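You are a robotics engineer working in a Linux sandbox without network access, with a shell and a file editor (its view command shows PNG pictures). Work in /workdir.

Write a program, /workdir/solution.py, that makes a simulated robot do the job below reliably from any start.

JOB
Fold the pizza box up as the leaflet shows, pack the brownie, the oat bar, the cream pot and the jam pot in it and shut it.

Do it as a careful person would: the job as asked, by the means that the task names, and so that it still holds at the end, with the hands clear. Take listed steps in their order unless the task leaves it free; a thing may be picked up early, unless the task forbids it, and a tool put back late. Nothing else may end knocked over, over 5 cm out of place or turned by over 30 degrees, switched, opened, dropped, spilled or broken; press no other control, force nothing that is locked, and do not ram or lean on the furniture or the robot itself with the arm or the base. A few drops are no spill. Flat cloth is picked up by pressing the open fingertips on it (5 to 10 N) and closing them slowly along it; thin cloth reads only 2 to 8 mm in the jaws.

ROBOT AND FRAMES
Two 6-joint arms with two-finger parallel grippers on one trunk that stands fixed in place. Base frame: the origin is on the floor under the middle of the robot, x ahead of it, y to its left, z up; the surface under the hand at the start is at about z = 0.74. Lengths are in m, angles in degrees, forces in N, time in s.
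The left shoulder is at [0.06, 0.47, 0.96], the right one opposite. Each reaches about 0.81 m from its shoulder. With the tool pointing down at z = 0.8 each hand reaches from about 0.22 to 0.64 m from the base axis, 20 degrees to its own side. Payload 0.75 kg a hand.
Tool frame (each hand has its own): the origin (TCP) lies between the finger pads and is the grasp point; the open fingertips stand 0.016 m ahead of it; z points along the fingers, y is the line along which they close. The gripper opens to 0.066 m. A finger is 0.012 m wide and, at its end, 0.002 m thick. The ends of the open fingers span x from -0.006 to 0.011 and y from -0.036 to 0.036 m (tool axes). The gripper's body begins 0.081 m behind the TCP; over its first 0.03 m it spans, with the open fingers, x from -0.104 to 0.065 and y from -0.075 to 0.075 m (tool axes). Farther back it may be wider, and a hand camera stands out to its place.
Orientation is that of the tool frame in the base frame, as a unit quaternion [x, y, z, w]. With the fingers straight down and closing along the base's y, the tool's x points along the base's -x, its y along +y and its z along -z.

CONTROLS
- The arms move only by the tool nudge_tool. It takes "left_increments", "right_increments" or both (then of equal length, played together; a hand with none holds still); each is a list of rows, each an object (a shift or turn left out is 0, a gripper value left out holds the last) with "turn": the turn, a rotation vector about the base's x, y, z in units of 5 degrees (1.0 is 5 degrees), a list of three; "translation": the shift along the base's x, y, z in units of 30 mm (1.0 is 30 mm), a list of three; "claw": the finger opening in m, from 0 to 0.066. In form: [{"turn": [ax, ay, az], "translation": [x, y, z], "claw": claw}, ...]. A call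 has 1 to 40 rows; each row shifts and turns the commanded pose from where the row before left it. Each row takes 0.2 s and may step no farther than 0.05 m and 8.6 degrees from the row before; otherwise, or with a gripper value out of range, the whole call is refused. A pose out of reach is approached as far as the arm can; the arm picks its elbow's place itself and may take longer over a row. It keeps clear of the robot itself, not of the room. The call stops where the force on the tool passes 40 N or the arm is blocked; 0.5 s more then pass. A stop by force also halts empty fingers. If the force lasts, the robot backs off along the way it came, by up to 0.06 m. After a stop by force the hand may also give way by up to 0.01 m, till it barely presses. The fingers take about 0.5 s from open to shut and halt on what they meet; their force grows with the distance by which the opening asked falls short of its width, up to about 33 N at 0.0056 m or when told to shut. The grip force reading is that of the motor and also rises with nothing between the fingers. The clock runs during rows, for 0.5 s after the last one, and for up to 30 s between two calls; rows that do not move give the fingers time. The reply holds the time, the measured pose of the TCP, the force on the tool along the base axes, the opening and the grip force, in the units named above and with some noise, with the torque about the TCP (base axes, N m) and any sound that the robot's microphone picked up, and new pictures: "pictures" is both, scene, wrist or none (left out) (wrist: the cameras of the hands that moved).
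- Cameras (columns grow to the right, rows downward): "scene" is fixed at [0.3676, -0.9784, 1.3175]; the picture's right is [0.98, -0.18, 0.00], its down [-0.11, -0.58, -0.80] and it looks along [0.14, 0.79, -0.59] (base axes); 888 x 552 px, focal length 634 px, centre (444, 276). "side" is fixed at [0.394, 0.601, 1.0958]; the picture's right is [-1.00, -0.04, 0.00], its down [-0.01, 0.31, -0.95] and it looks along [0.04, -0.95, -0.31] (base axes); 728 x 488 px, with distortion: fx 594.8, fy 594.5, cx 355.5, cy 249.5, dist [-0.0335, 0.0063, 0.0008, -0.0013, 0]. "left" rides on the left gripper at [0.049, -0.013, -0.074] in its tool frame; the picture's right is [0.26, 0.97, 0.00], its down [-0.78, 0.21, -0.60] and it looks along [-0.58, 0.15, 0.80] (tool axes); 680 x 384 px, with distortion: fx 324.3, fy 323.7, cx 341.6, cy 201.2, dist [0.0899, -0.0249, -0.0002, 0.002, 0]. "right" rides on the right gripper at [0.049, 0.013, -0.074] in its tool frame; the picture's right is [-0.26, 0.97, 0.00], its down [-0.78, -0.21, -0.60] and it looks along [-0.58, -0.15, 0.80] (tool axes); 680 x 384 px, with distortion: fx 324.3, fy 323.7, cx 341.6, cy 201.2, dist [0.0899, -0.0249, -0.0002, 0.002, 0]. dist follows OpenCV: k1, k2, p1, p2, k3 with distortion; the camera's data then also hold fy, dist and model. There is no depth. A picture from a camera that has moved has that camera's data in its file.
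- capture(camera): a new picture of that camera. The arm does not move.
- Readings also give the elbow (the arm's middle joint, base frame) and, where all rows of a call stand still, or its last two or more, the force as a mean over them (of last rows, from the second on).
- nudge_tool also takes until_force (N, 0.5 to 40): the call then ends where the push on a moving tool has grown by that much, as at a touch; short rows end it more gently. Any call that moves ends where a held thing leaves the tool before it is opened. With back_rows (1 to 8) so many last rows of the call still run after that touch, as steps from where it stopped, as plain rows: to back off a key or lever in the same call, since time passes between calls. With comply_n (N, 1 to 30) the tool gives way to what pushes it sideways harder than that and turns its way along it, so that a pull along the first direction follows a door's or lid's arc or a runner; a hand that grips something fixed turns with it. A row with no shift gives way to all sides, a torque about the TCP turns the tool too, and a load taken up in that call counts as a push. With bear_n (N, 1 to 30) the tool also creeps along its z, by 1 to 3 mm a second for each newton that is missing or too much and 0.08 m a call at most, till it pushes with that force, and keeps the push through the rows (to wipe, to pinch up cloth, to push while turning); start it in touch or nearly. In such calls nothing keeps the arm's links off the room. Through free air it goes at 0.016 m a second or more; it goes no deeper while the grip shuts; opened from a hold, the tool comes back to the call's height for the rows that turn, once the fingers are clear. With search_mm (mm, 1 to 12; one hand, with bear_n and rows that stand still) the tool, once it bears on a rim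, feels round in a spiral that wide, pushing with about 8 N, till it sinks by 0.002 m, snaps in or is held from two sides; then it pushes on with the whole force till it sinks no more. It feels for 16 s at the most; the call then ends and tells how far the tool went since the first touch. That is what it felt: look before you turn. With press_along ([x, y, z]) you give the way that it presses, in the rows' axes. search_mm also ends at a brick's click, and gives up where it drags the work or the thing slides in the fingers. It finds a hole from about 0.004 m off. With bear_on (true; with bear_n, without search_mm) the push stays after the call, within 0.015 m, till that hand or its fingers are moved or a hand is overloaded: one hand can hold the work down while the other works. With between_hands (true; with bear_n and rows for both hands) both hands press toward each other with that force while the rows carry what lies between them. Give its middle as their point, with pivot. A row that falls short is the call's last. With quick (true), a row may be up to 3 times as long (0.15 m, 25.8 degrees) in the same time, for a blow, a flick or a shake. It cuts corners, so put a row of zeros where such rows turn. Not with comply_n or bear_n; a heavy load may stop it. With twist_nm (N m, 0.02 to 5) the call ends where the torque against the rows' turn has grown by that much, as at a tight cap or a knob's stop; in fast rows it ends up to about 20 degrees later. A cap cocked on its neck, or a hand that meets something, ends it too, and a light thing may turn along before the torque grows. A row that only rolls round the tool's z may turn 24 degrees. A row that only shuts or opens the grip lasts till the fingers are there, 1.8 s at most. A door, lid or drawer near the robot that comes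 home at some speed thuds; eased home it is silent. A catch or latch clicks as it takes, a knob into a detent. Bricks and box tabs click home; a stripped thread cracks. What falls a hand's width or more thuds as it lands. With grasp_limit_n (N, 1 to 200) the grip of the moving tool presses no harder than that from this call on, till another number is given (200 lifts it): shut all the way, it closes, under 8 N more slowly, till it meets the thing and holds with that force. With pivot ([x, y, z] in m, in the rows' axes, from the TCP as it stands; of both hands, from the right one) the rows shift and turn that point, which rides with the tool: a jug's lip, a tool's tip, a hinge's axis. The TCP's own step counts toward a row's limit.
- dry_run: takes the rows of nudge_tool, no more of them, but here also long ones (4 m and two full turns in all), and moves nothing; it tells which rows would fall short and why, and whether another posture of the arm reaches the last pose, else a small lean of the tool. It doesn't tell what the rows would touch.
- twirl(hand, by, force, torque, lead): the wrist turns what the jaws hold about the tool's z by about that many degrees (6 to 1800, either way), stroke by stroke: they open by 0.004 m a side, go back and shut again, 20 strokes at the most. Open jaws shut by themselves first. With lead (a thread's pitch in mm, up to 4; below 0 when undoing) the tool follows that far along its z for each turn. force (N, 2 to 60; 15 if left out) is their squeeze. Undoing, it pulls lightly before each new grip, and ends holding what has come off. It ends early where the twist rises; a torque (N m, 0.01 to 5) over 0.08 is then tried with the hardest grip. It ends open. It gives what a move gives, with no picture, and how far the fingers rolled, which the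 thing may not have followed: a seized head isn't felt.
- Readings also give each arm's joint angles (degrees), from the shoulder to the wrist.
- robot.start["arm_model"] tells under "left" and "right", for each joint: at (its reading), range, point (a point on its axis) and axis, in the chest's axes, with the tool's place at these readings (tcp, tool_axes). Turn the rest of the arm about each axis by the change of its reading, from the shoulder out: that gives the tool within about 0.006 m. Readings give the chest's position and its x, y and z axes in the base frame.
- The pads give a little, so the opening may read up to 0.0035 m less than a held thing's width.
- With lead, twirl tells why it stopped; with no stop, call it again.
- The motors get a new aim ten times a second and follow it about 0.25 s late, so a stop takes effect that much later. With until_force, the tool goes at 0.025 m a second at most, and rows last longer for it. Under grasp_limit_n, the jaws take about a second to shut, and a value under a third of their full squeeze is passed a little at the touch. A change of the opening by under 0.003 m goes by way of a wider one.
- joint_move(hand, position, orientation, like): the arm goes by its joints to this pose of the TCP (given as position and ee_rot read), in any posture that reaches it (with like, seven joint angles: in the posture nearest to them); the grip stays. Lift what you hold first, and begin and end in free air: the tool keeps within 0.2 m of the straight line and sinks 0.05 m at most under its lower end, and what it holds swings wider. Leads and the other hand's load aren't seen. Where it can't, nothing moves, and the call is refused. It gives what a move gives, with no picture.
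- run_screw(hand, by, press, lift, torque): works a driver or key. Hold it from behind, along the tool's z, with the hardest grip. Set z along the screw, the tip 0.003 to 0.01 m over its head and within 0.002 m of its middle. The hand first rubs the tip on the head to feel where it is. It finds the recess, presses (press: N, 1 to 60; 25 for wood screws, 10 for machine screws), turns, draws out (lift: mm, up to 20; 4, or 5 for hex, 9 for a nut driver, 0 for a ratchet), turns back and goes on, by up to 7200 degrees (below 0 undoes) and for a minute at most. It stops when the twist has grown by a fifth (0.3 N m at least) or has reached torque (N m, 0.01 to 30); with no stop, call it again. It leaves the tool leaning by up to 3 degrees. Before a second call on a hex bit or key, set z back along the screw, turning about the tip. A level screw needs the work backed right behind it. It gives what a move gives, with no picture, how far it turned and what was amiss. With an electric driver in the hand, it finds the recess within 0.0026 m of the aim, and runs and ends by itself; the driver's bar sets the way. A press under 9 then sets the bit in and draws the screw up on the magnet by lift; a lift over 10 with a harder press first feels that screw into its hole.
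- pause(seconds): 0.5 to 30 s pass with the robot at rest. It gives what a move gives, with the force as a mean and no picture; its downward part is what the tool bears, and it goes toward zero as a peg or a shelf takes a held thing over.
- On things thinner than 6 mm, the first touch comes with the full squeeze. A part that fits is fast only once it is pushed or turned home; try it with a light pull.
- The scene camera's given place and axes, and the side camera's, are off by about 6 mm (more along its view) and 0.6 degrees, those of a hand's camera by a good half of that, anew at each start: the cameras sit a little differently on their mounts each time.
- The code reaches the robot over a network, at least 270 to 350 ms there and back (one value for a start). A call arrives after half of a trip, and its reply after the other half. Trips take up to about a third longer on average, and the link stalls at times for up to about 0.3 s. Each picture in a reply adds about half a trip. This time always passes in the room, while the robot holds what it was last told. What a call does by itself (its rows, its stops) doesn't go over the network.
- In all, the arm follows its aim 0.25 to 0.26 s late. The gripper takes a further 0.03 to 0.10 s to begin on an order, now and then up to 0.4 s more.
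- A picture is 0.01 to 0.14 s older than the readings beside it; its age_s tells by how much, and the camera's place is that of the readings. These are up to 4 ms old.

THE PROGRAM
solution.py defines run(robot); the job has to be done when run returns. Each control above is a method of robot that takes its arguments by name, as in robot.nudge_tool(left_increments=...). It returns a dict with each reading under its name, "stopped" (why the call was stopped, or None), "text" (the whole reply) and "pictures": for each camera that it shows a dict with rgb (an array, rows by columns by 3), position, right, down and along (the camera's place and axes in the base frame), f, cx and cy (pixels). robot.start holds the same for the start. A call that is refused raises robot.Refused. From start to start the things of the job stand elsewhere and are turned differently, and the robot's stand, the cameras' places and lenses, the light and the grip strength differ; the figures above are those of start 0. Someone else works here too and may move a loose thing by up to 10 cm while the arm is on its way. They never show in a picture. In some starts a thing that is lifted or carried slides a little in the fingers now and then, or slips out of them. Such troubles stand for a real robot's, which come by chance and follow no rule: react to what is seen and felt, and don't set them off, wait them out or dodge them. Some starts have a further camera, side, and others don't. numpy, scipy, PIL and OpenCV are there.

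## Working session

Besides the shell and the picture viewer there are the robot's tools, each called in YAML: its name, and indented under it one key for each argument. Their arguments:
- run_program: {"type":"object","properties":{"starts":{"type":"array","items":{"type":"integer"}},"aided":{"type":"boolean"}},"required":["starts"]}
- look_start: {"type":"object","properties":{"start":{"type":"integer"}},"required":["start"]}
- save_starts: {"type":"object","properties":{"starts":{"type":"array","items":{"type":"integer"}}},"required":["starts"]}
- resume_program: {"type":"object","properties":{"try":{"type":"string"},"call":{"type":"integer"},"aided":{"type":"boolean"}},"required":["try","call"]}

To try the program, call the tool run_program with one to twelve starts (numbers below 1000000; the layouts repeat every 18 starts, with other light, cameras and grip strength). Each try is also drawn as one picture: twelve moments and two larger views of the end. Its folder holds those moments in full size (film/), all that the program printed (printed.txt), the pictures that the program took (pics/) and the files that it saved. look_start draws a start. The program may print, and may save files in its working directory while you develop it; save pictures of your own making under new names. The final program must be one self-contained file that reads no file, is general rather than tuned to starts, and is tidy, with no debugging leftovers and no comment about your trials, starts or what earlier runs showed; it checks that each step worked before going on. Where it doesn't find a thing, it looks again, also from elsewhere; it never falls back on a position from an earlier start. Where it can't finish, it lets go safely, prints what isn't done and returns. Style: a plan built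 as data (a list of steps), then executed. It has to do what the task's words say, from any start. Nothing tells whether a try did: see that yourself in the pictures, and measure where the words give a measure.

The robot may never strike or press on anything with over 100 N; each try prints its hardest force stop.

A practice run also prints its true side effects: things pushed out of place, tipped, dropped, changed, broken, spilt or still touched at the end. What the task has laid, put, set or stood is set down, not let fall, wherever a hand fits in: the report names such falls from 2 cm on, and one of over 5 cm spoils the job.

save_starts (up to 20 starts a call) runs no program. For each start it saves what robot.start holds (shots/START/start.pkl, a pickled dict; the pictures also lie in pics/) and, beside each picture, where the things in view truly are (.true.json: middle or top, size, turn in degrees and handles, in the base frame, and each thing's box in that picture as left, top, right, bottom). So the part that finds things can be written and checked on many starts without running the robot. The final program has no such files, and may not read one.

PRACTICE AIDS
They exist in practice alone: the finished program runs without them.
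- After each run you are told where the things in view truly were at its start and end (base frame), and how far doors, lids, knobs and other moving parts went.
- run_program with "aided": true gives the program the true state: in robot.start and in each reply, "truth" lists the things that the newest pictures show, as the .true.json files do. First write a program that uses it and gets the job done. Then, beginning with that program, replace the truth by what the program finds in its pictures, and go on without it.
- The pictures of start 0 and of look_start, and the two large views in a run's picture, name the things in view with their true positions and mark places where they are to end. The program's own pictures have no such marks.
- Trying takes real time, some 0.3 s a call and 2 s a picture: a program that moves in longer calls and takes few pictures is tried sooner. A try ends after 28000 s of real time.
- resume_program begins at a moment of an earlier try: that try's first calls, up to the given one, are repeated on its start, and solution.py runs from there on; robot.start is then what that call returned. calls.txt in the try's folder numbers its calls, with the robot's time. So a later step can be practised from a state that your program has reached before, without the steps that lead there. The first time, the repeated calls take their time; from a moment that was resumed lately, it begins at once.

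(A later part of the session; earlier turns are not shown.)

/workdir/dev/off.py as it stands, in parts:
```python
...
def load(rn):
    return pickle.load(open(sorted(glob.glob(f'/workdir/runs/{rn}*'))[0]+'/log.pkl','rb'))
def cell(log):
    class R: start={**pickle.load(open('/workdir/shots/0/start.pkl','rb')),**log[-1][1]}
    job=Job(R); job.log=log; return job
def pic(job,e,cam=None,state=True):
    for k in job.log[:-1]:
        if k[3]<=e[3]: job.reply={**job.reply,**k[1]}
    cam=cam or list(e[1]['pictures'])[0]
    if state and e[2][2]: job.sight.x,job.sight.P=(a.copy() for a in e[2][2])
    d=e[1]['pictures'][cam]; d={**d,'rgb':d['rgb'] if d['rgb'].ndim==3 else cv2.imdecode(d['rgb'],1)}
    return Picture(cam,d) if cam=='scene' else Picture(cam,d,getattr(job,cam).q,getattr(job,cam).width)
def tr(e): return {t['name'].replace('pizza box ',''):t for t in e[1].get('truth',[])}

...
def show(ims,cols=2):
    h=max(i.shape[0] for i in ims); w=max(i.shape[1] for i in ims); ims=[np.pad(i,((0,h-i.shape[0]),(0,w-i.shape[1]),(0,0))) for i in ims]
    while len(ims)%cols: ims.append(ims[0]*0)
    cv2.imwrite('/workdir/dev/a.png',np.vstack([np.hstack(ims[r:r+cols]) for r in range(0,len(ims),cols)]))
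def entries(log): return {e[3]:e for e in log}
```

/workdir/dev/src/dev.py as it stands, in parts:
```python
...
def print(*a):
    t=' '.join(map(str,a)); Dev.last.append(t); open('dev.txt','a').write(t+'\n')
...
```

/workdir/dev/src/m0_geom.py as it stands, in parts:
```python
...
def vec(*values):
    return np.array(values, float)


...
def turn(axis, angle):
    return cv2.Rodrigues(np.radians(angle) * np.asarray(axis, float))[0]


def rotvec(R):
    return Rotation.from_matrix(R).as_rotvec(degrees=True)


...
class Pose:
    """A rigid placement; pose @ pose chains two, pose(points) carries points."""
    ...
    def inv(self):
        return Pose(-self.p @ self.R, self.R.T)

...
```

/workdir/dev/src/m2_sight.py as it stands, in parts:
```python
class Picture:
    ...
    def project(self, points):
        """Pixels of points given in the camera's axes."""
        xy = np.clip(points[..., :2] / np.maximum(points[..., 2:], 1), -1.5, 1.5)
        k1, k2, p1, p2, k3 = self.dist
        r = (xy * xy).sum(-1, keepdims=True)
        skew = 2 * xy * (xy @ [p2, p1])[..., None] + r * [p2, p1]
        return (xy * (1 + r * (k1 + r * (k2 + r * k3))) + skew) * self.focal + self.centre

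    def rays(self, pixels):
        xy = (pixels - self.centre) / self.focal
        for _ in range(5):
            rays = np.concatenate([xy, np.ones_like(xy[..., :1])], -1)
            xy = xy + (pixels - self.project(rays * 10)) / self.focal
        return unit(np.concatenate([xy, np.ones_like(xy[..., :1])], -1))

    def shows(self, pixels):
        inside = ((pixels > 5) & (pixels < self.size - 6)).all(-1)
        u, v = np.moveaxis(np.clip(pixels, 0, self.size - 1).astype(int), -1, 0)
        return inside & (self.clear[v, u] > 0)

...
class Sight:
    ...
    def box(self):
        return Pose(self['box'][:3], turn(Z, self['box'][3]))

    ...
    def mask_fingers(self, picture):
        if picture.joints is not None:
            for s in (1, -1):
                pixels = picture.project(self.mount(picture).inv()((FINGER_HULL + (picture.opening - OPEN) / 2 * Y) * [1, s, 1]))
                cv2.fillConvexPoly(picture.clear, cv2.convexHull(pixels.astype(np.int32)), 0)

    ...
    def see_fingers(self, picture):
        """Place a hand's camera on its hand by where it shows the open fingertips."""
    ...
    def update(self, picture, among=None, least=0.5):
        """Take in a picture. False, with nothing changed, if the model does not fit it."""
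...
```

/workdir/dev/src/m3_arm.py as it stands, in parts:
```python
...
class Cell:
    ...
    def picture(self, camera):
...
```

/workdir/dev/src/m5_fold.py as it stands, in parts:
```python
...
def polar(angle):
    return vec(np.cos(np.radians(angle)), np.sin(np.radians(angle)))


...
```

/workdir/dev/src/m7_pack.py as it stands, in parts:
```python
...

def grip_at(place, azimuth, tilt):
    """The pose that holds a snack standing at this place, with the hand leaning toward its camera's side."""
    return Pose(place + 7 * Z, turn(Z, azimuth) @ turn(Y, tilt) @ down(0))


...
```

View /workdir/dev/b.png

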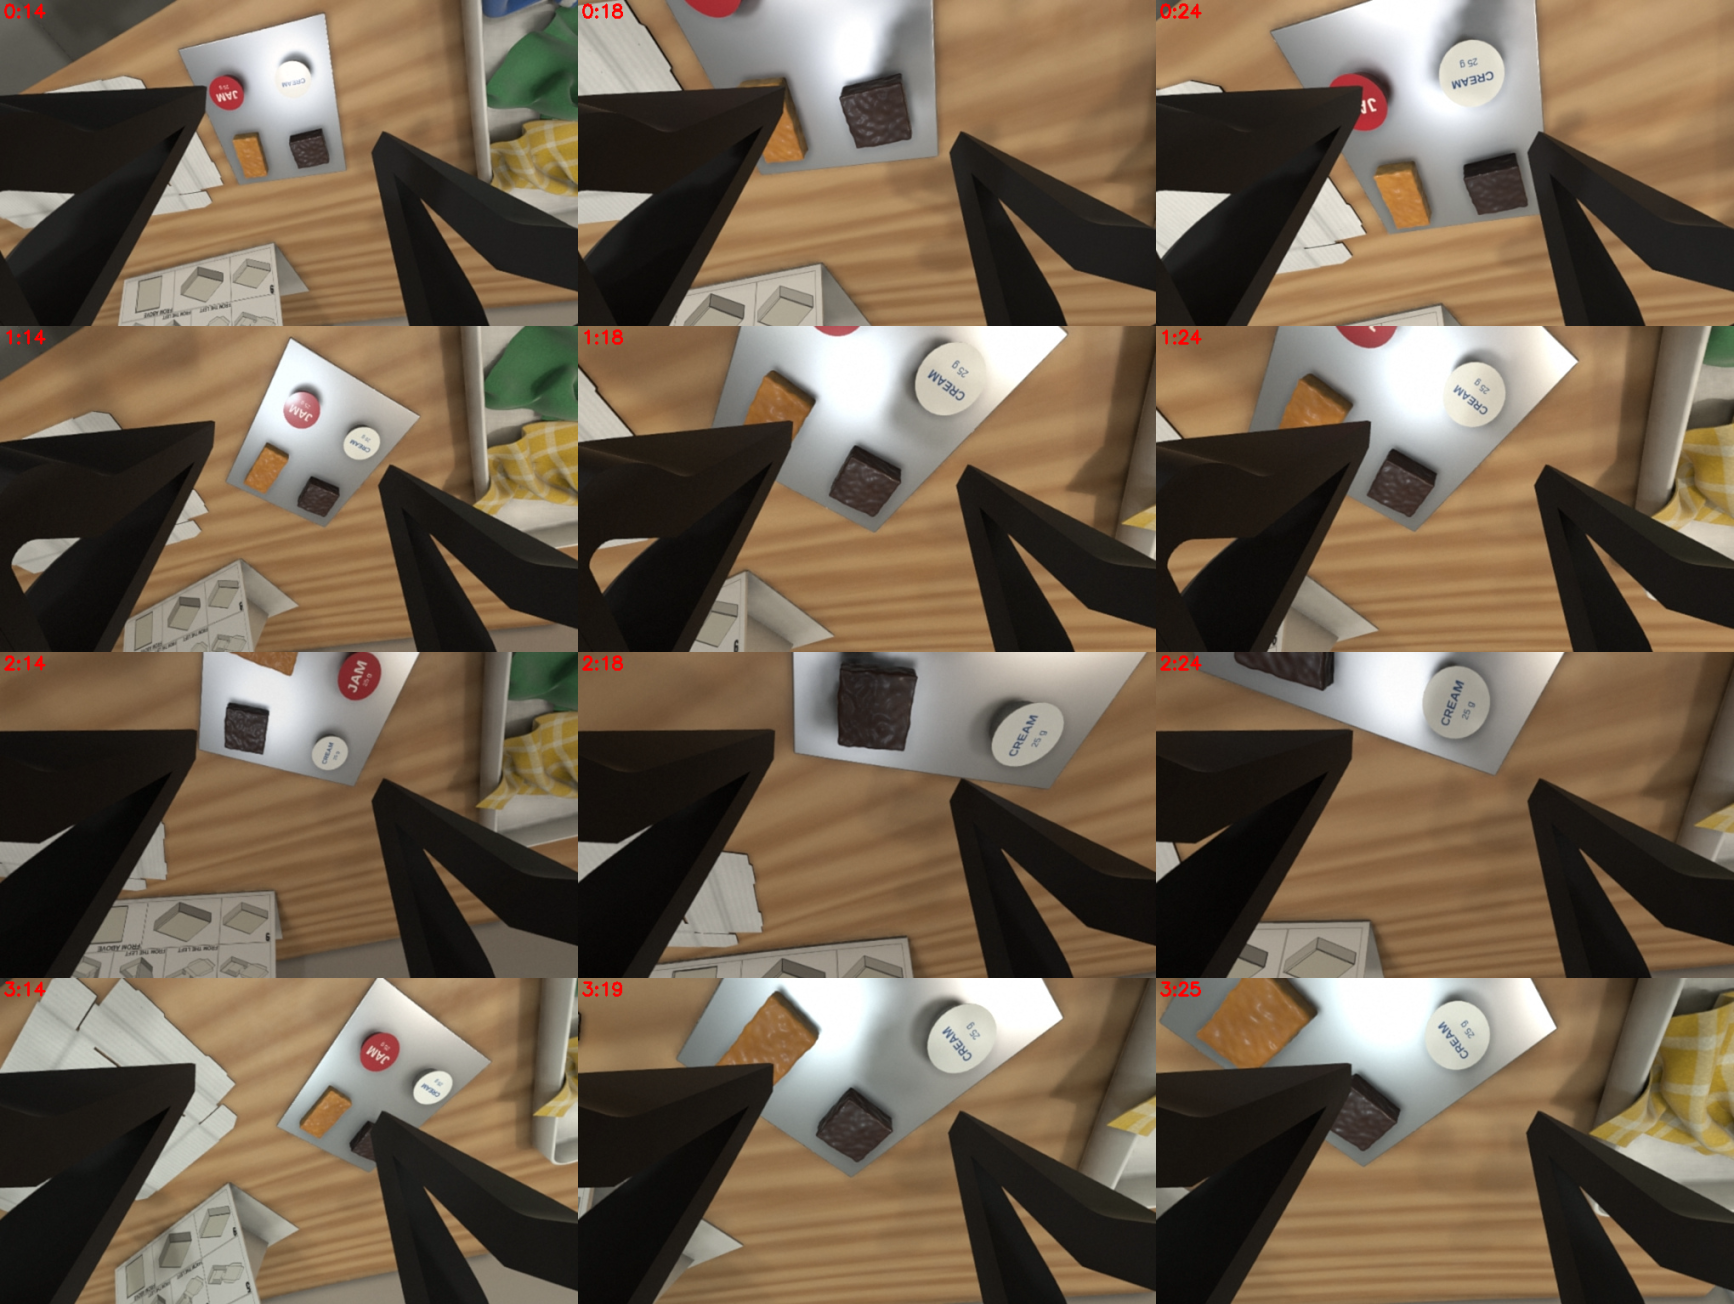

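View /workdir/dev/a.png

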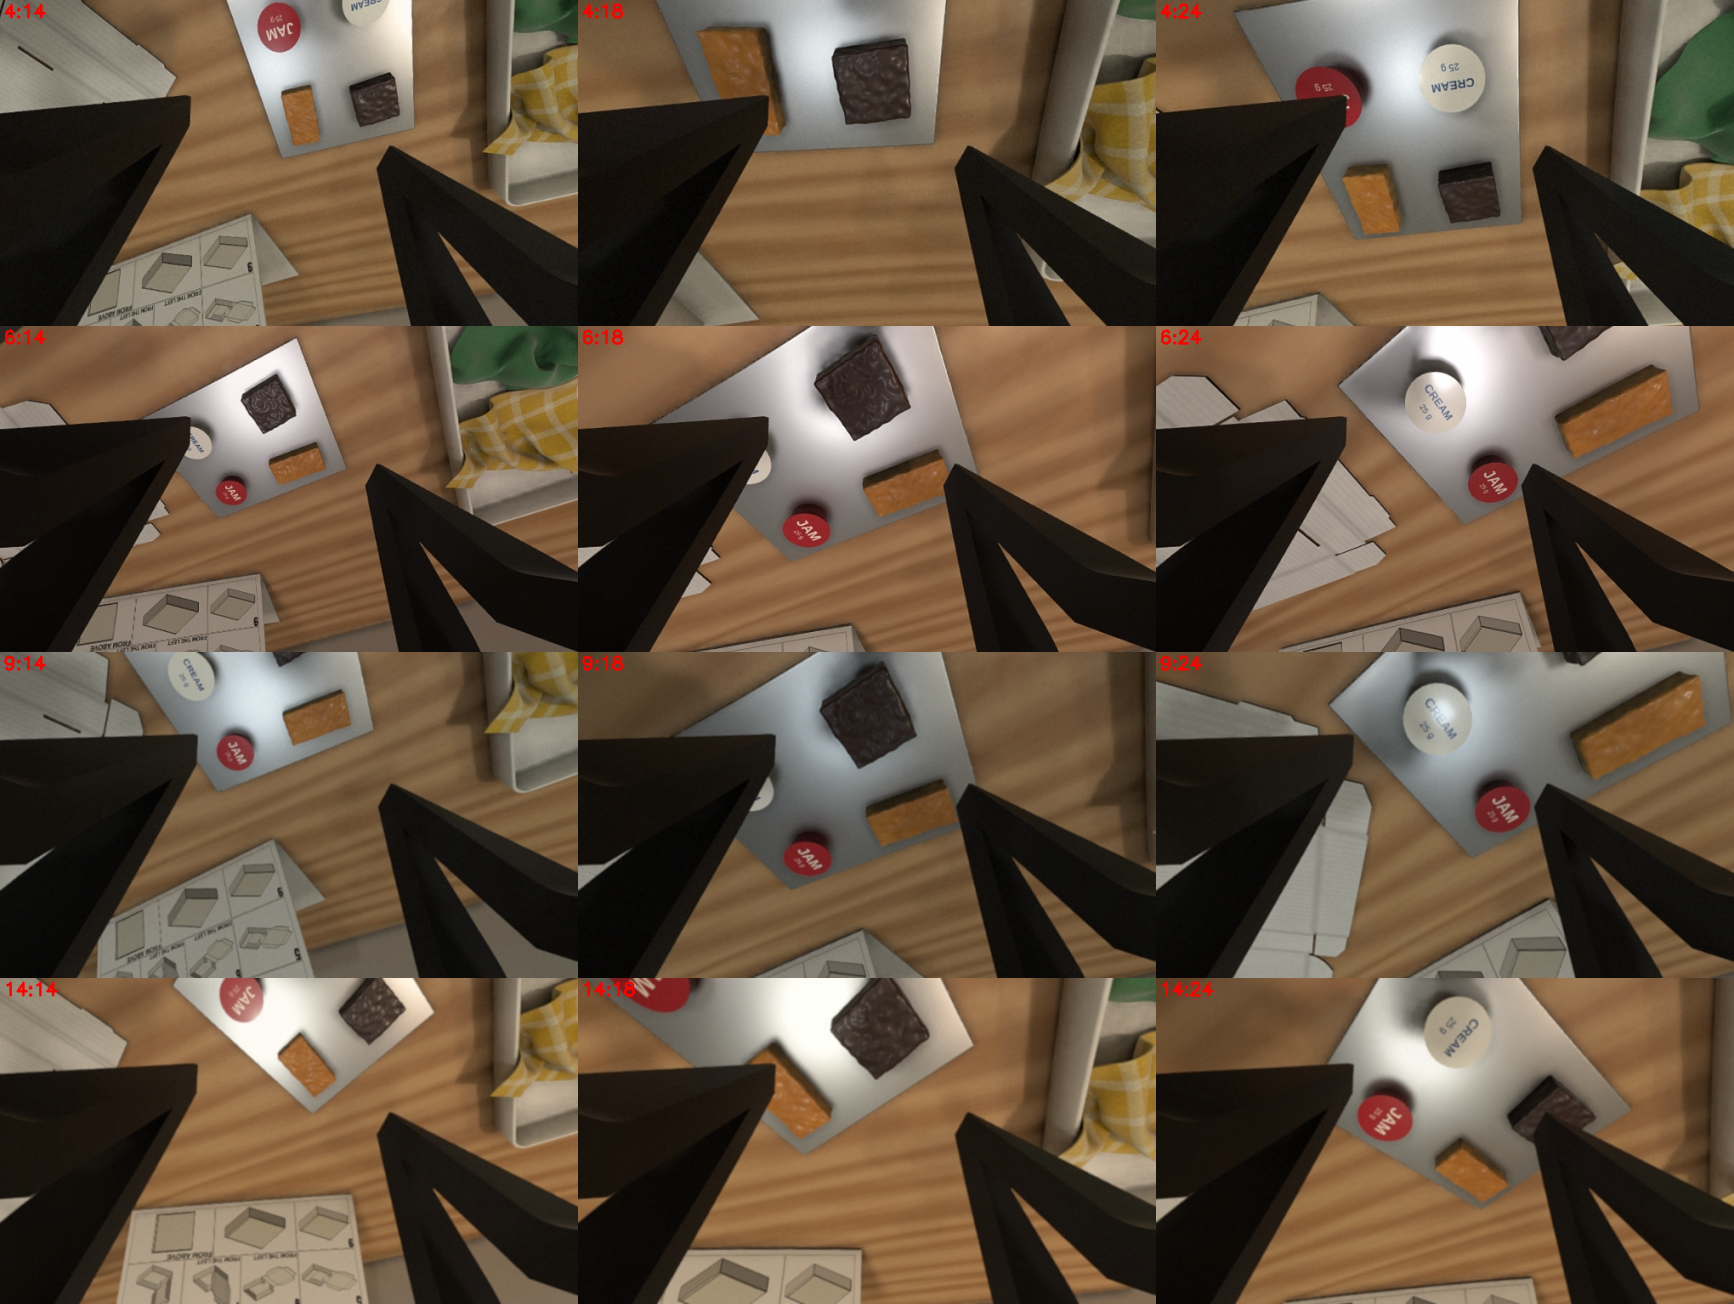

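```bash
cd /workdir/dev; cat > t20.py <<'EOF'
from off import *
# chroma maps
def wood(p):
    rgb=p.rgb.reshape(-1,3).astype(float); k=(rgb[:,0]>1.4*rgb[:,2])&(rgb[:,0]>60)
    return np.median(rgb[k],0)
ims=[]
for s,n in ((0,14),(1,14),(9,24),(14,24),(6,24),(3,19)):
    log=load(f'079_start{s}'); E=entries(log); job=cell(log); p=pic(job,E[n]); w=wood(p); print(s,w)
    L=np.log((cv2.GaussianBlur(p.rgb.astype(np.float32),(0,0),.8)+4)/(w+4))
    rb=L[...,0]-L[...,2]; rg=L[...,0]-L[...,1]
    for m,lo,hi in ((L[...,0],-1.5,.5),(rb,-1.5,1),(rg,-.6,1)):
        ims.append(cv2.resize(cv2.applyColorMap(np.uint8(np.clip((m-lo)/(hi-lo),0,1)*255),cv2.COLORMAP_TURBO)[:260,100:540],None,fx=1.1,fy=1.1))
show(ims,3)
for r in ('076','077'):
    for f in sorted(glob.glob(f'/workdir/runs/{r}*')):
        log=pickle.load(open(f+'/log.pkl','rb')); print(f,[(e[3],e[0],list(e[1]['pictures'])) for e in log[:-1] if e[1].get('pictures') and e[2][0]=='capture'])
EOF
python t20.py
```

```text
0 [157. 121.  83.]
1 [152. 116.  78.]
9 [120.  91.  61.]
14 [138.  95.  60.]
6 [135.  95.  64.]
3 [145. 112.  77.]
/workdir/runs/076_start0 [(634, 'pack', ['left']), (643, 'pack', ['left']), (653, 'pack', ['left']), (656, 'pack', ['right']), (661, 'pack', ['right']), (671, 'pack', ['right']), (673, 'pack', ['left']), (682, 'pack', ['left']), (693, 'pack', ['left']), (696, 'pack', ['right']), (704, 'pack', ['right']), (713, 'pack', ['right']), (715, 'pack', ['left']), (724, 'pack', ['left']), (737, 'pack', ['left']), (740, 'pack', ['right']), (749, 'pack', ['right']), (763, 'pack', ['right']), (765, 'pack', ['left']), (774, 'pack', ['left']), (787, 'pack', ['left'])]
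/workdir/runs/077_start0 [(716, 'pack', ['left']), (725, 'pack', ['left']), (735, 'pack', ['left']), (738, 'pack', ['right']), (745, 'pack', ['right']), (757, 'pack', ['right']), (760, 'pack', ['left']), (766, 'pack', ['left']), (777, 'pack', ['left']), (780, 'pack', ['right']), (788, 'pack', ['right']), (800, 'pack', ['right']), (803, 'tuck_', ['left']), (813, 'tuck_', ['scene']), (821, 'tuck_', ['scene']), (822, 'tuck_', ['left']), (824, 'tuck_', ['scene']), (829, 'tuck_', ['scene']), (835, 'tuck_', ['left']), (838, 'tuck_', ['left']), (840, 'tuck_', ['left']), (845, 'tuck_', ['left']), (850, 'tuck_', ['scene']), (851, 'tuck_', ['left']), (856, 'press', ['scene']), (858, 'press', ['scene']), (860, 'press', ['scene']), (862, 'press', ['scene'])]
```

View /workdir/dev/a.png

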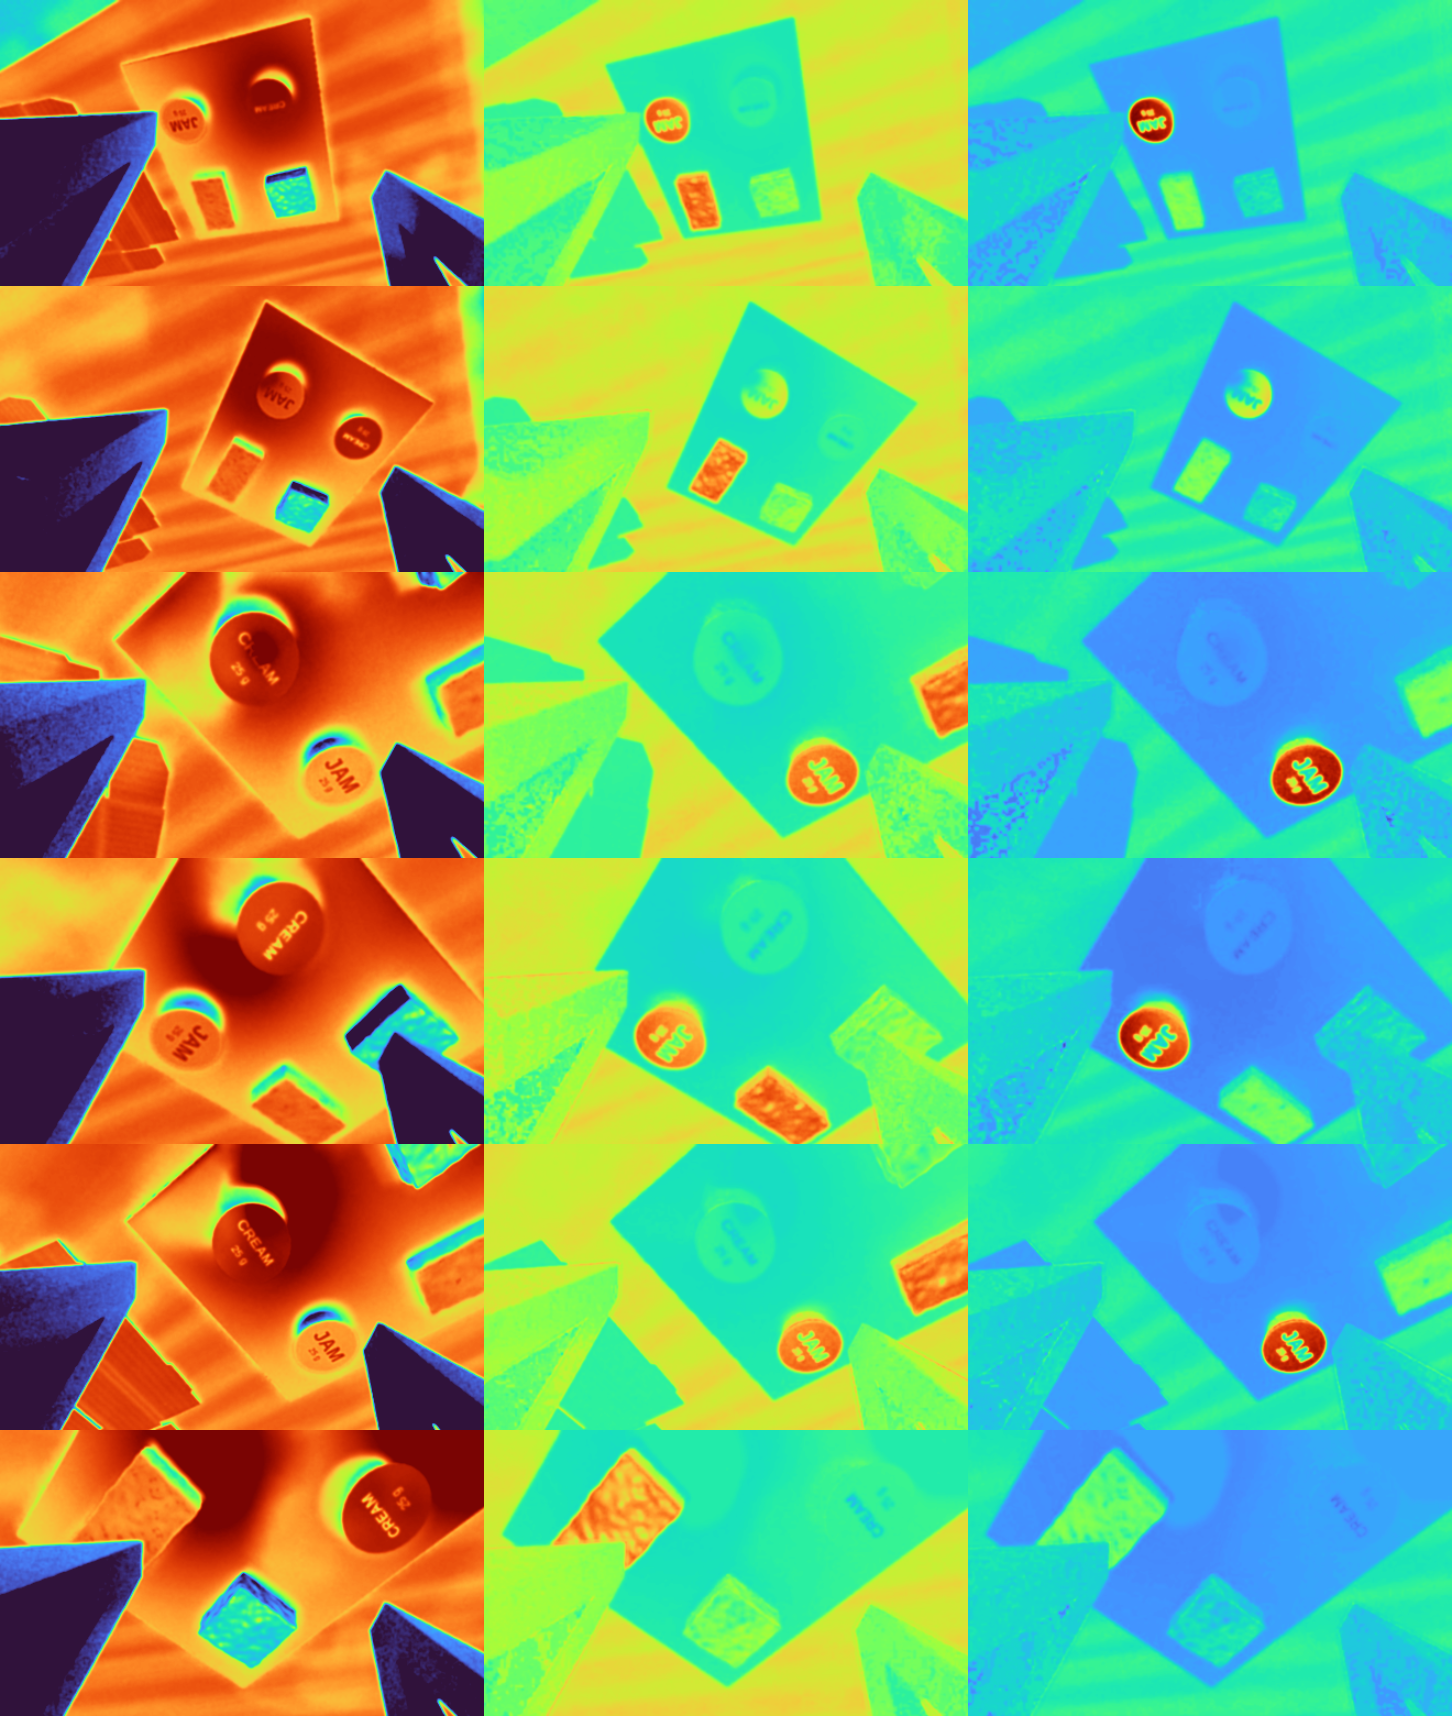

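```bash
cd /workdir/dev; mkdir -p old; cp -r src old/src_079; cat > src/m7_a_snack.py <<'EOF'


def ramp(value, low, high):
    return np.clip((value - low) / (high - low), 0, 1)


def dark_brown(light, red, yellow):
    return ramp(light, -0.3, -0.6) * ramp(yellow, 0, -0.12)


def orange(light, red, yellow):
    return ramp(yellow, 0.1, 0.28) * ramp(red, -0.05, 0.05)


def bright_red(light, red, yellow):
    return cv2.morphologyEx(ramp(red - 0.7 * yellow, 0.22, 0.42), cv2.MORPH_CLOSE, np.ones((9, 9)))


def printed_white(light, red, yellow):
    ground = cv2.morphologyEx(light, cv2.MORPH_CLOSE, np.ones((7, 7)))
    white = ramp(cv2.dilate(yellow, np.ones((5, 5))), -0.08, -0.2) * ramp(red - 0.7 * yellow, 0.2, 0.1) * ramp(ground, -0.5, -0.25)
    bluer = cv2.medianBlur(np.uint8(np.clip(128 + 80 * (red + yellow), 0, 255)), 13) / 80 - 1.6 - (red + yellow)
    return np.minimum(1, 4 * cv2.blur(np.float32(white * ramp(ground - light, 0.03, 0.12) * ramp(bluer, 0.02, 0.08)), (9, 9)))


class Snack:
    """A thing to pack: its size and colour, the turn that leaves it looking the same, and its spot in the box (x, y, azimuth)."""

    def __init__(self, name, size, colour, symmetry, spot):
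        self.name, self.size, self.colour, self.symmetry, self.spot = name, vec(*size), colour, symmetry, spot
        self.pose = None

    def rim(self, yaw):
        if self.symmetry < 90:
            return self.size[0] / 2 * polar(np.arange(0, 360, 10)).T
        return (np.array([(1, 1), (-1, 1), (-1, -1), (1, -1)]) * self.size[:2] / 2) @ turn(Z, yaw)[:2, :2].T

    def stencils(self, yaw, foot):
        """Weights for the colour in and round its outline, and for the edges along its top, with its foot seen so far off."""
        def filled(points):
            mask = np.zeros((131, 131), np.uint8)
            cv2.fillConvexPoly(mask, cv2.convexHull(np.int32(np.round(16 * (points + 65)))), 255, cv2.LINE_AA, 4)
            return np.float32(mask) / 255

        top = filled(self.rim(yaw))
        body = top if self.symmetry < 90 else filled(np.vstack([self.rim(yaw), self.rim(yaw) + foot]))
        ring = cv2.dilate(body, np.ones((17, 17))) - body
        slope = slope_of(cv2.GaussianBlur(top, (0, 0), 0.8))
        return body / body.sum() - 0.7 * ring / ring.sum(), slope ** 2 / np.sum(np.abs(slope) ** 2)


def snacks():
    return {snack.name: snack for snack in [
        Snack('brownie', (52, 52, 24), dark_brown, 90, (-27, 41, 90)), Snack('oat bar', (75, 40, 20), orange, 180, (-30, -33, 90)),
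        Snack('jam pot', (45, 45, 21), bright_red, 30, (32, -42, 90)), Snack('cream pot', (45, 45, 21), printed_white, 30, (42, 29, 0))]}


def slope_of(level):
    return (cv2.Sobel(level, cv2.CV_32F, 1, 0) + 1j * cv2.Sobel(level, cv2.CV_32F, 0, 1)) / 8


def against_wood(rgb):
    """How much lighter, redder and yellower than the table each pixel is, in logarithms."""
    red, green, blue = np.moveaxis(np.log(cv2.GaussianBlur(np.float32(rgb), (0, 0), 0.6) + 4), -1, 0)
    shades = np.dstack([red, red - green, green - blue])
    wood = (np.abs(shades - [4.9, 0.3, 0.39]) < [0.7, 0.12, 0.13]).all(-1)
    return shades - np.float32(np.median(shades[wood], 0) if wood.sum() > 500 else [4.9, 0.3, 0.39])


def match(sight, picture, snack, place, span, step):
    """The score and the pose of the best fit of a snack standing within span of a place, in a view laid out from above at 1 mm a pixel."""
    eye, centre = sight.eye(picture), place + snack.size[2] * Z
    ys, xs = np.mgrid[-span - 65:span + 66, -span - 65:span + 66]
    pixels = picture.project(eye.inv()(centre + np.dstack([xs, ys, 0 * xs])))
    seen = np.float32(picture.shows(pixels))
    shades = cv2.split(cv2.remap(against_wood(picture.rgb), np.float32(pixels), None, cv2.INTER_LINEAR))
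    colour = np.float32(snack.colour(*shades)) * seen
    slopes = [weight * slope_of(shade) for weight, shade in zip((1, 2, 2), shades)]
    edges = seen * sum(slope ** 2 for slope in slopes) / (sum(np.abs(slope) ** 2 for slope in slopes) + 0.02 ** 2)
    foot = (eye.p - centre)[:2] * snack.size[2] / (eye.p - place)[2]
    fits = []
    for yaw in range(0, snack.symmetry, step) if snack.symmetry >= 90 else [0]:
        area, rim = snack.stencils(yaw, foot)
        inside, along, across = (cv2.matchTemplate(np.float32(a), np.float32(b), cv2.TM_CCORR) for a, b in ((colour, area), (edges.real, rim.real), (edges.imag, rim.imag)))
        score = np.maximum(inside, 0) * (0.5 + np.maximum(along + across, 0))
        _, best, _, (u, v) = cv2.minMaxLoc(score)
        fits.append((best, u - span, v - span, yaw, inside[v, u], (along + across)[v, u]))
    best, x, y, yaw, *snack.parts = max(fits)
    return best, Pose(place + [x, y, 0], turn(Z, yaw))


def spot(sight, picture, snack, place, span):
    """Where a picture shows a snack standing within span of a place, if it does."""
    sight.mask_fingers(picture)
    _, pose = match(sight, picture, snack, place, span, 15)
    score, pose = match(sight, picture, snack, pose.p, 12, 2)
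    snack.score = score
    return pose
EOF
python - <<'EOF'
s=open('/workdir/dev/src/m7_pack.py').read()
i=s.index('def grip_at'); open('/workdir/dev/src/m7_pack.py','w').write('\n\n'+s[i:])
EOF
cat > t21.py <<'EOF'
from off import *
from multiprocessing import Pool
def one(a):
    rn,lo,hi=a; log=load(rn); E=entries(log); job=cell(log); out=[]; known={}
    for n in sorted(E):
        if not(lo<=n<=hi) or not E[n][2] or E[n][2][0]!='capture' or 'scene' in E[n][1]['pictures']: continue
        p=pic(job,E[n]); S=job.sight; T=tr(E[n]); known.update(T)
        if p.opening<60: continue
        S.see_fingers(p); eye=S.eye(p); ray=eye.R@p.rays(vec(340,110)); at=eye.p+ray*(745-eye.p[2])/ray[2]
        for s in snacks().values():
            t=known.get(s.name)
            z=S.box.p[2]+(5 if not t else 1000*t['centre'][2]-s.size[2]/2-740)
            pose=spot(S,p,s,vec(*at[:2],z),220)
            if t:
                c=1000*np.array(t['centre']); px=p.project(eye.inv()(c+np.c_[s.rim(t['yaw']),np.full(len(s.rim(0)),s.size[2]/2)])); vis=p.shows(px).mean()
                e=(pose.p-c)[:2]; ey=(rotvec(pose.R)[2]-t['yaw']+s.symmetry/2)%s.symmetry-s.symmetry/2
            else: vis,e,ey=0,vec(999,999),0
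            out.append((rn,n,s.name,vis,e,ey*(s.symmetry>30),s.score,s.parts,eye.p[2]-745))
    return out
if __name__=='__main__':
    jobs=[(f'079_start{s}',13,25) for s in (0,1,2,3,4,6,9,14)]+[('076',0,999),('077',0,801)]
    with Pool(2) as P: R=sum(P.map(one,jobs),[])
    pickle.dump(R,open('snk.pkl','wb'))
    for name in snacks():
        good=[r for r in R if r[2]==name and np.linalg.norm(r[4])<30]; bad=[r for r in R if r[2]==name and np.linalg.norm(r[4])>=30]
        print(name,'good',len(good),'scores',np.percentile([r[6] for r in good if r[3]>.9],[0,5,25,50]).round(2).tolist(),'bad',len(bad),[(r[0][-7:],r[1],round(r[6],2),round(r[3],1)) for r in sorted(bad,key=lambda r:-r[6])[:5]],'missed',[(r[0][-7:],r[1]) for r in bad if r[3]>.8])
        print('   low',[(r[0][-7:],r[1],round(r[6],2),np.round(r[7],2).tolist(),round(r[3],1)) for r in sorted([g for g in good if g[3]>.9],key=lambda r:r[6])[:3]],'yaw err',np.percentile([abs(r[5]) for r in good if r[3]>.9],[50,90,100]))
EOF
time python t21.py
```

```text
brownie good 47 scores [0.44, 0.47, 0.77, 0.85] bad 21 [('_start0', 16, 0.92, np.float64(0.8)), ('076', 740, 0.44, np.float64(0.0)), ('077', 738, 0.43, np.float64(0.0)), ('077', 757, 0.39, np.float64(0.2)), ('077', 780, 0.38, np.float64(0.0))] missed []
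   low [('076', 737, 0.44, [0.44999998807907104, 0.49000000953674316], np.float64(1.0)), ('077', 735, 0.46, [0.46000000834465027, 0.5], np.float64(1.0)), ('077', 777, 0.47, [0.46000000834465027, 0.5199999809265137], np.float64(1.0))] yaw err [ 3.  6. 10.]
oat bar good 57 scores [0.35, 0.38, 0.52, 0.59] bad 11 [('_start0', 14, 0.69, np.float64(1.0)), ('076', 671, 0.18, np.float64(0.0)), ('_start1', 24, 0.13, np.float64(0.2)), ('_start1', 18, 0.11, np.float64(0.2)), ('_start1', 16, 0.01, np.float64(0.0))] missed [('_start0', 14)]
   low [('_start6', 22, 0.35, [0.3499999940395355, 0.5], np.float64(1.0)), ('start14', 14, 0.36, [0.27000001072883606, 0.8500000238418579], np.float64(1.0)), ('_start9', 14, 0.41, [0.3100000023841858, 0.8100000023841858], np.float64(1.0))] yaw err [2. 5. 7.]
jam pot good 50 scores [0.67, 0.94, 1.24, 1.3] bad 18 [('076', 671, 0.41, np.float64(0.0)), ('_start0', 16, 0.02, np.float64(0.0)), ('_start1', 20, 0.02, np.float64(0.1)), ('_start2', 24, 0.0, np.float64(0.0)), ('_start4', 18, 0.0, np.float64(0.0))] missed []
   low [('start14', 14, 0.67, [0.5799999833106995, 0.6600000262260437], np.float64(1.0)), ('_start1', 14, 0.88, [0.6399999856948853, 0.8700000047683716], np.float64(1.0)), ('_start0', 22, 1.0, [0.7400000095367432, 0.8500000238418579], np.float64(1.0))] yaw err [0. 0. 0.]
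cream pot good 40 scores [0.17, 0.3, 0.35, 0.38] bad 28 [('_start9', 18, 0.16, np.float64(0.1)), ('_start6', 16, 0.15, np.float64(0.0)), ('_start6', 18, 0.15, np.float64(0.2)), ('_start0', 16, 0.1, np.float64(0.0)), ('_start0', 22, 0.1, np.float64(0.4))] missed []
   low [('_start0', 14, 0.17, [0.1599999964237213, 0.5400000214576721], np.float64(1.0)), ('_start9', 24, 0.3, [0.23000000417232513, 0.8100000023841858], np.float64(1.0)), ('_start1', 16, 0.3, [0.20999999344348907, 0.9300000071525574], np.float64(1.0))] yaw err [0. 0. 0.]
real	1m8.953s
user	1m43.867s
sys	0m3.298s
```

```bash
cd /workdir/dev; cat > t22.py <<'EOF'
from off import *
ims=[]
for a in sys.argv[1:]:
    rn,n=a.split(':'); log=load(rn); E=entries(log); job=cell(log); p=pic(job,E[int(n)]); S=job.sight
    if 'start' in rn and int(n)<30: S.see_fingers(p)
    eye=S.eye(p); ray=eye.R@p.rays(vec(340,110)); at=eye.p+ray*(745-eye.p[2])/ray[2]
    im=np.ascontiguousarray(p.rgb[:,:,::-1]).copy()
    for s in snacks().values():
        pose=spot(S,p,s,vec(*at[:2],S.box.p[2]+3),220)
        if pose is None or s.score<.1: continue
        px=p.project(eye.inv()(pose(np.c_[s.rim(0),np.full(len(s.rim(0)),s.size[2])]))).astype(np.int32)
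        cv2.polylines(im,[px],True,(0,255,0),1); cv2.putText(im,f'{s.name[:3]} {s.score:.2f}',tuple(px[0]),0,.5,(255,0,255),2)
    im[p.clear==0]//=2; im[p.clear==0,2]+=60
    cv2.putText(im,a,(4,20),0,.6,(0,0,255),2); ims.append(im)
show(ims,3)
EOF
python t22.py 076:737 076:740 077:738 077:757 077:800 076:671 079_start0:14 079_start6:22 079_start14:14
```

```text
(no output)
```

View /workdir/dev/a.png

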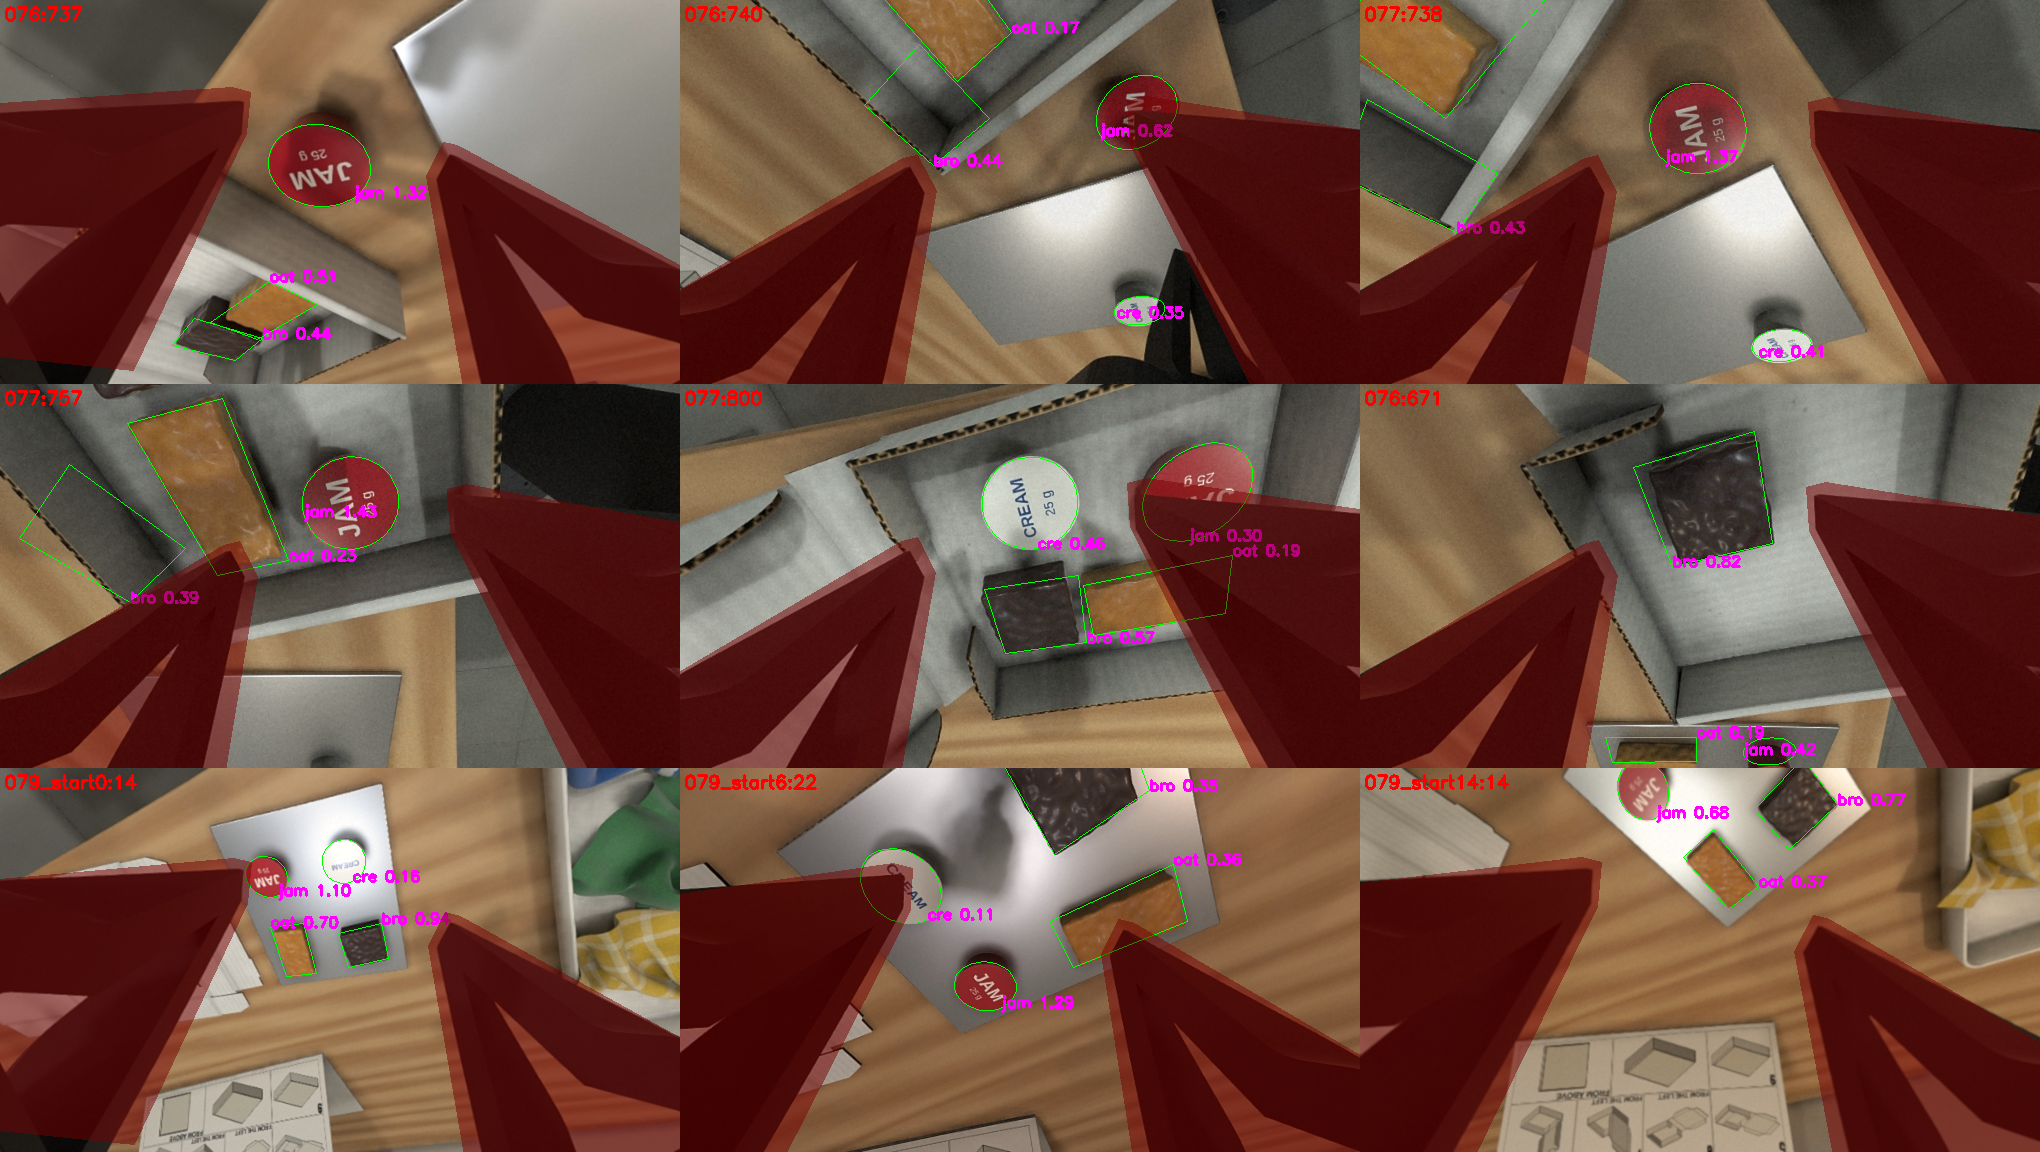

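```bash
cd /workdir/dev; cat > t23.py <<'EOF'
from off import *
np.set_printoptions(precision=2)
for a in sys.argv[1:]:
    rn,n=a.split(':'); log=load(rn); E=entries(log); job=cell(log); p=pic(job,E[int(n)]); S=job.sight
    if 'start' in rn and int(n)<30: S.see_fingers(p)
    eye=S.eye(p); ray=eye.R@p.rays(vec(340,110)); at=eye.p+ray*(745-eye.p[2])/ray[2]; A=against_wood(p.rgb); out=a
    for s in list(snacks().values())[:2]:
        pose=spot(S,p,s,vec(*at[:2],S.box.p[2]+3),220)
        if s.score<.3: continue
        px=p.project(eye.inv()(pose(np.c_[.8*s.rim(0),np.full(len(s.rim(0)),s.size[2])]))).astype(np.int32)
        m=np.zeros(A.shape[:2],np.uint8); cv2.fillConvexPoly(m,px,1); v=A[(m>0)&(p.clear>0)]; v=np.c_[v,v[:,1]-.7*v[:,2]]
        out+=f' | {s.name[:3]} '+' '.join(str(np.percentile(v[:,k],[15,85])) for k in range(4))
    w=A[(np.abs(A)<[.6,.15,.2]).all(-1)]; print(out,'wood y',np.percentile(w[:,2],[5,95,99]))
EOF
python t23.py 076:740 077:738 077:757 077:800 076:671 076:656 079_start{0,1,2,3,4,6,9,14}:18 079_start{6,9,14}:20
```

```text
076:740 | bro [-1.14 -0.28] [-0.24 -0.17] [-0.3  -0.21] [-0.06 -0.  ] wood y [-0.08  0.06  0.16]
077:738 | bro [-0.86 -0.49] [-0.22 -0.18] [-0.24 -0.19] [-0.07 -0.01] wood y [-0.1   0.07  0.13]
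077:757 | bro [-0.95 -0.58] [-0.22 -0.17] [-0.28 -0.21] [-0.05  0.01] wood y [-0.09  0.16  0.19]
077:800 | bro [-1.05 -0.88] [-0.11 -0.04] [-0.31 -0.25] [0.08 0.15] wood y [-0.12  0.07  0.18]
076:671 | bro [-1.12 -0.7 ] [-0.13 -0.06] [-0.32 -0.25] [0.06 0.14] wood y [-0.07  0.05  0.07]
076:656 | bro [-0.85 -0.64] [-0.13 -0.04] [-0.32 -0.25] [0.07 0.15] | oat [0.04 0.23] [0.13 0.16] [0.28 0.38] [-0.13 -0.04] wood y [-0.08  0.05  0.08]
079_start0:18 | bro [-0.93 -0.67] [-0.12 -0.04] [-0.33 -0.26] [0.1  0.16] wood y [-0.04  0.05  0.07]
079_start1:18 | bro [-0.93 -0.68] [-0.12 -0.02] [-0.33 -0.25] [0.1  0.16] wood y [-0.08  0.05  0.09]
079_start2:18 | bro [-1.12 -0.8 ] [-0.14 -0.03] [-0.34 -0.26] [0.08 0.16] wood y [-0.06  0.05  0.07]Traceback (most recent call last):
  File "/workdir/dev/t23.py", line 4, in <module>
    rn,n=a.split(':'); log=load(rn); E=entries(log); job=cell(log); p=pic(job,E[int(n)]); S=job.sight
                                                                      ~~~^^^^^^^^^^^^^^^
  File "/workdir/dev/off.py", line 12, in pic
    cam=cam or list(e[1]['pictures'])[0]
                    ~~~~^^^^^^^^^^^^
KeyError: 'pictures'
```

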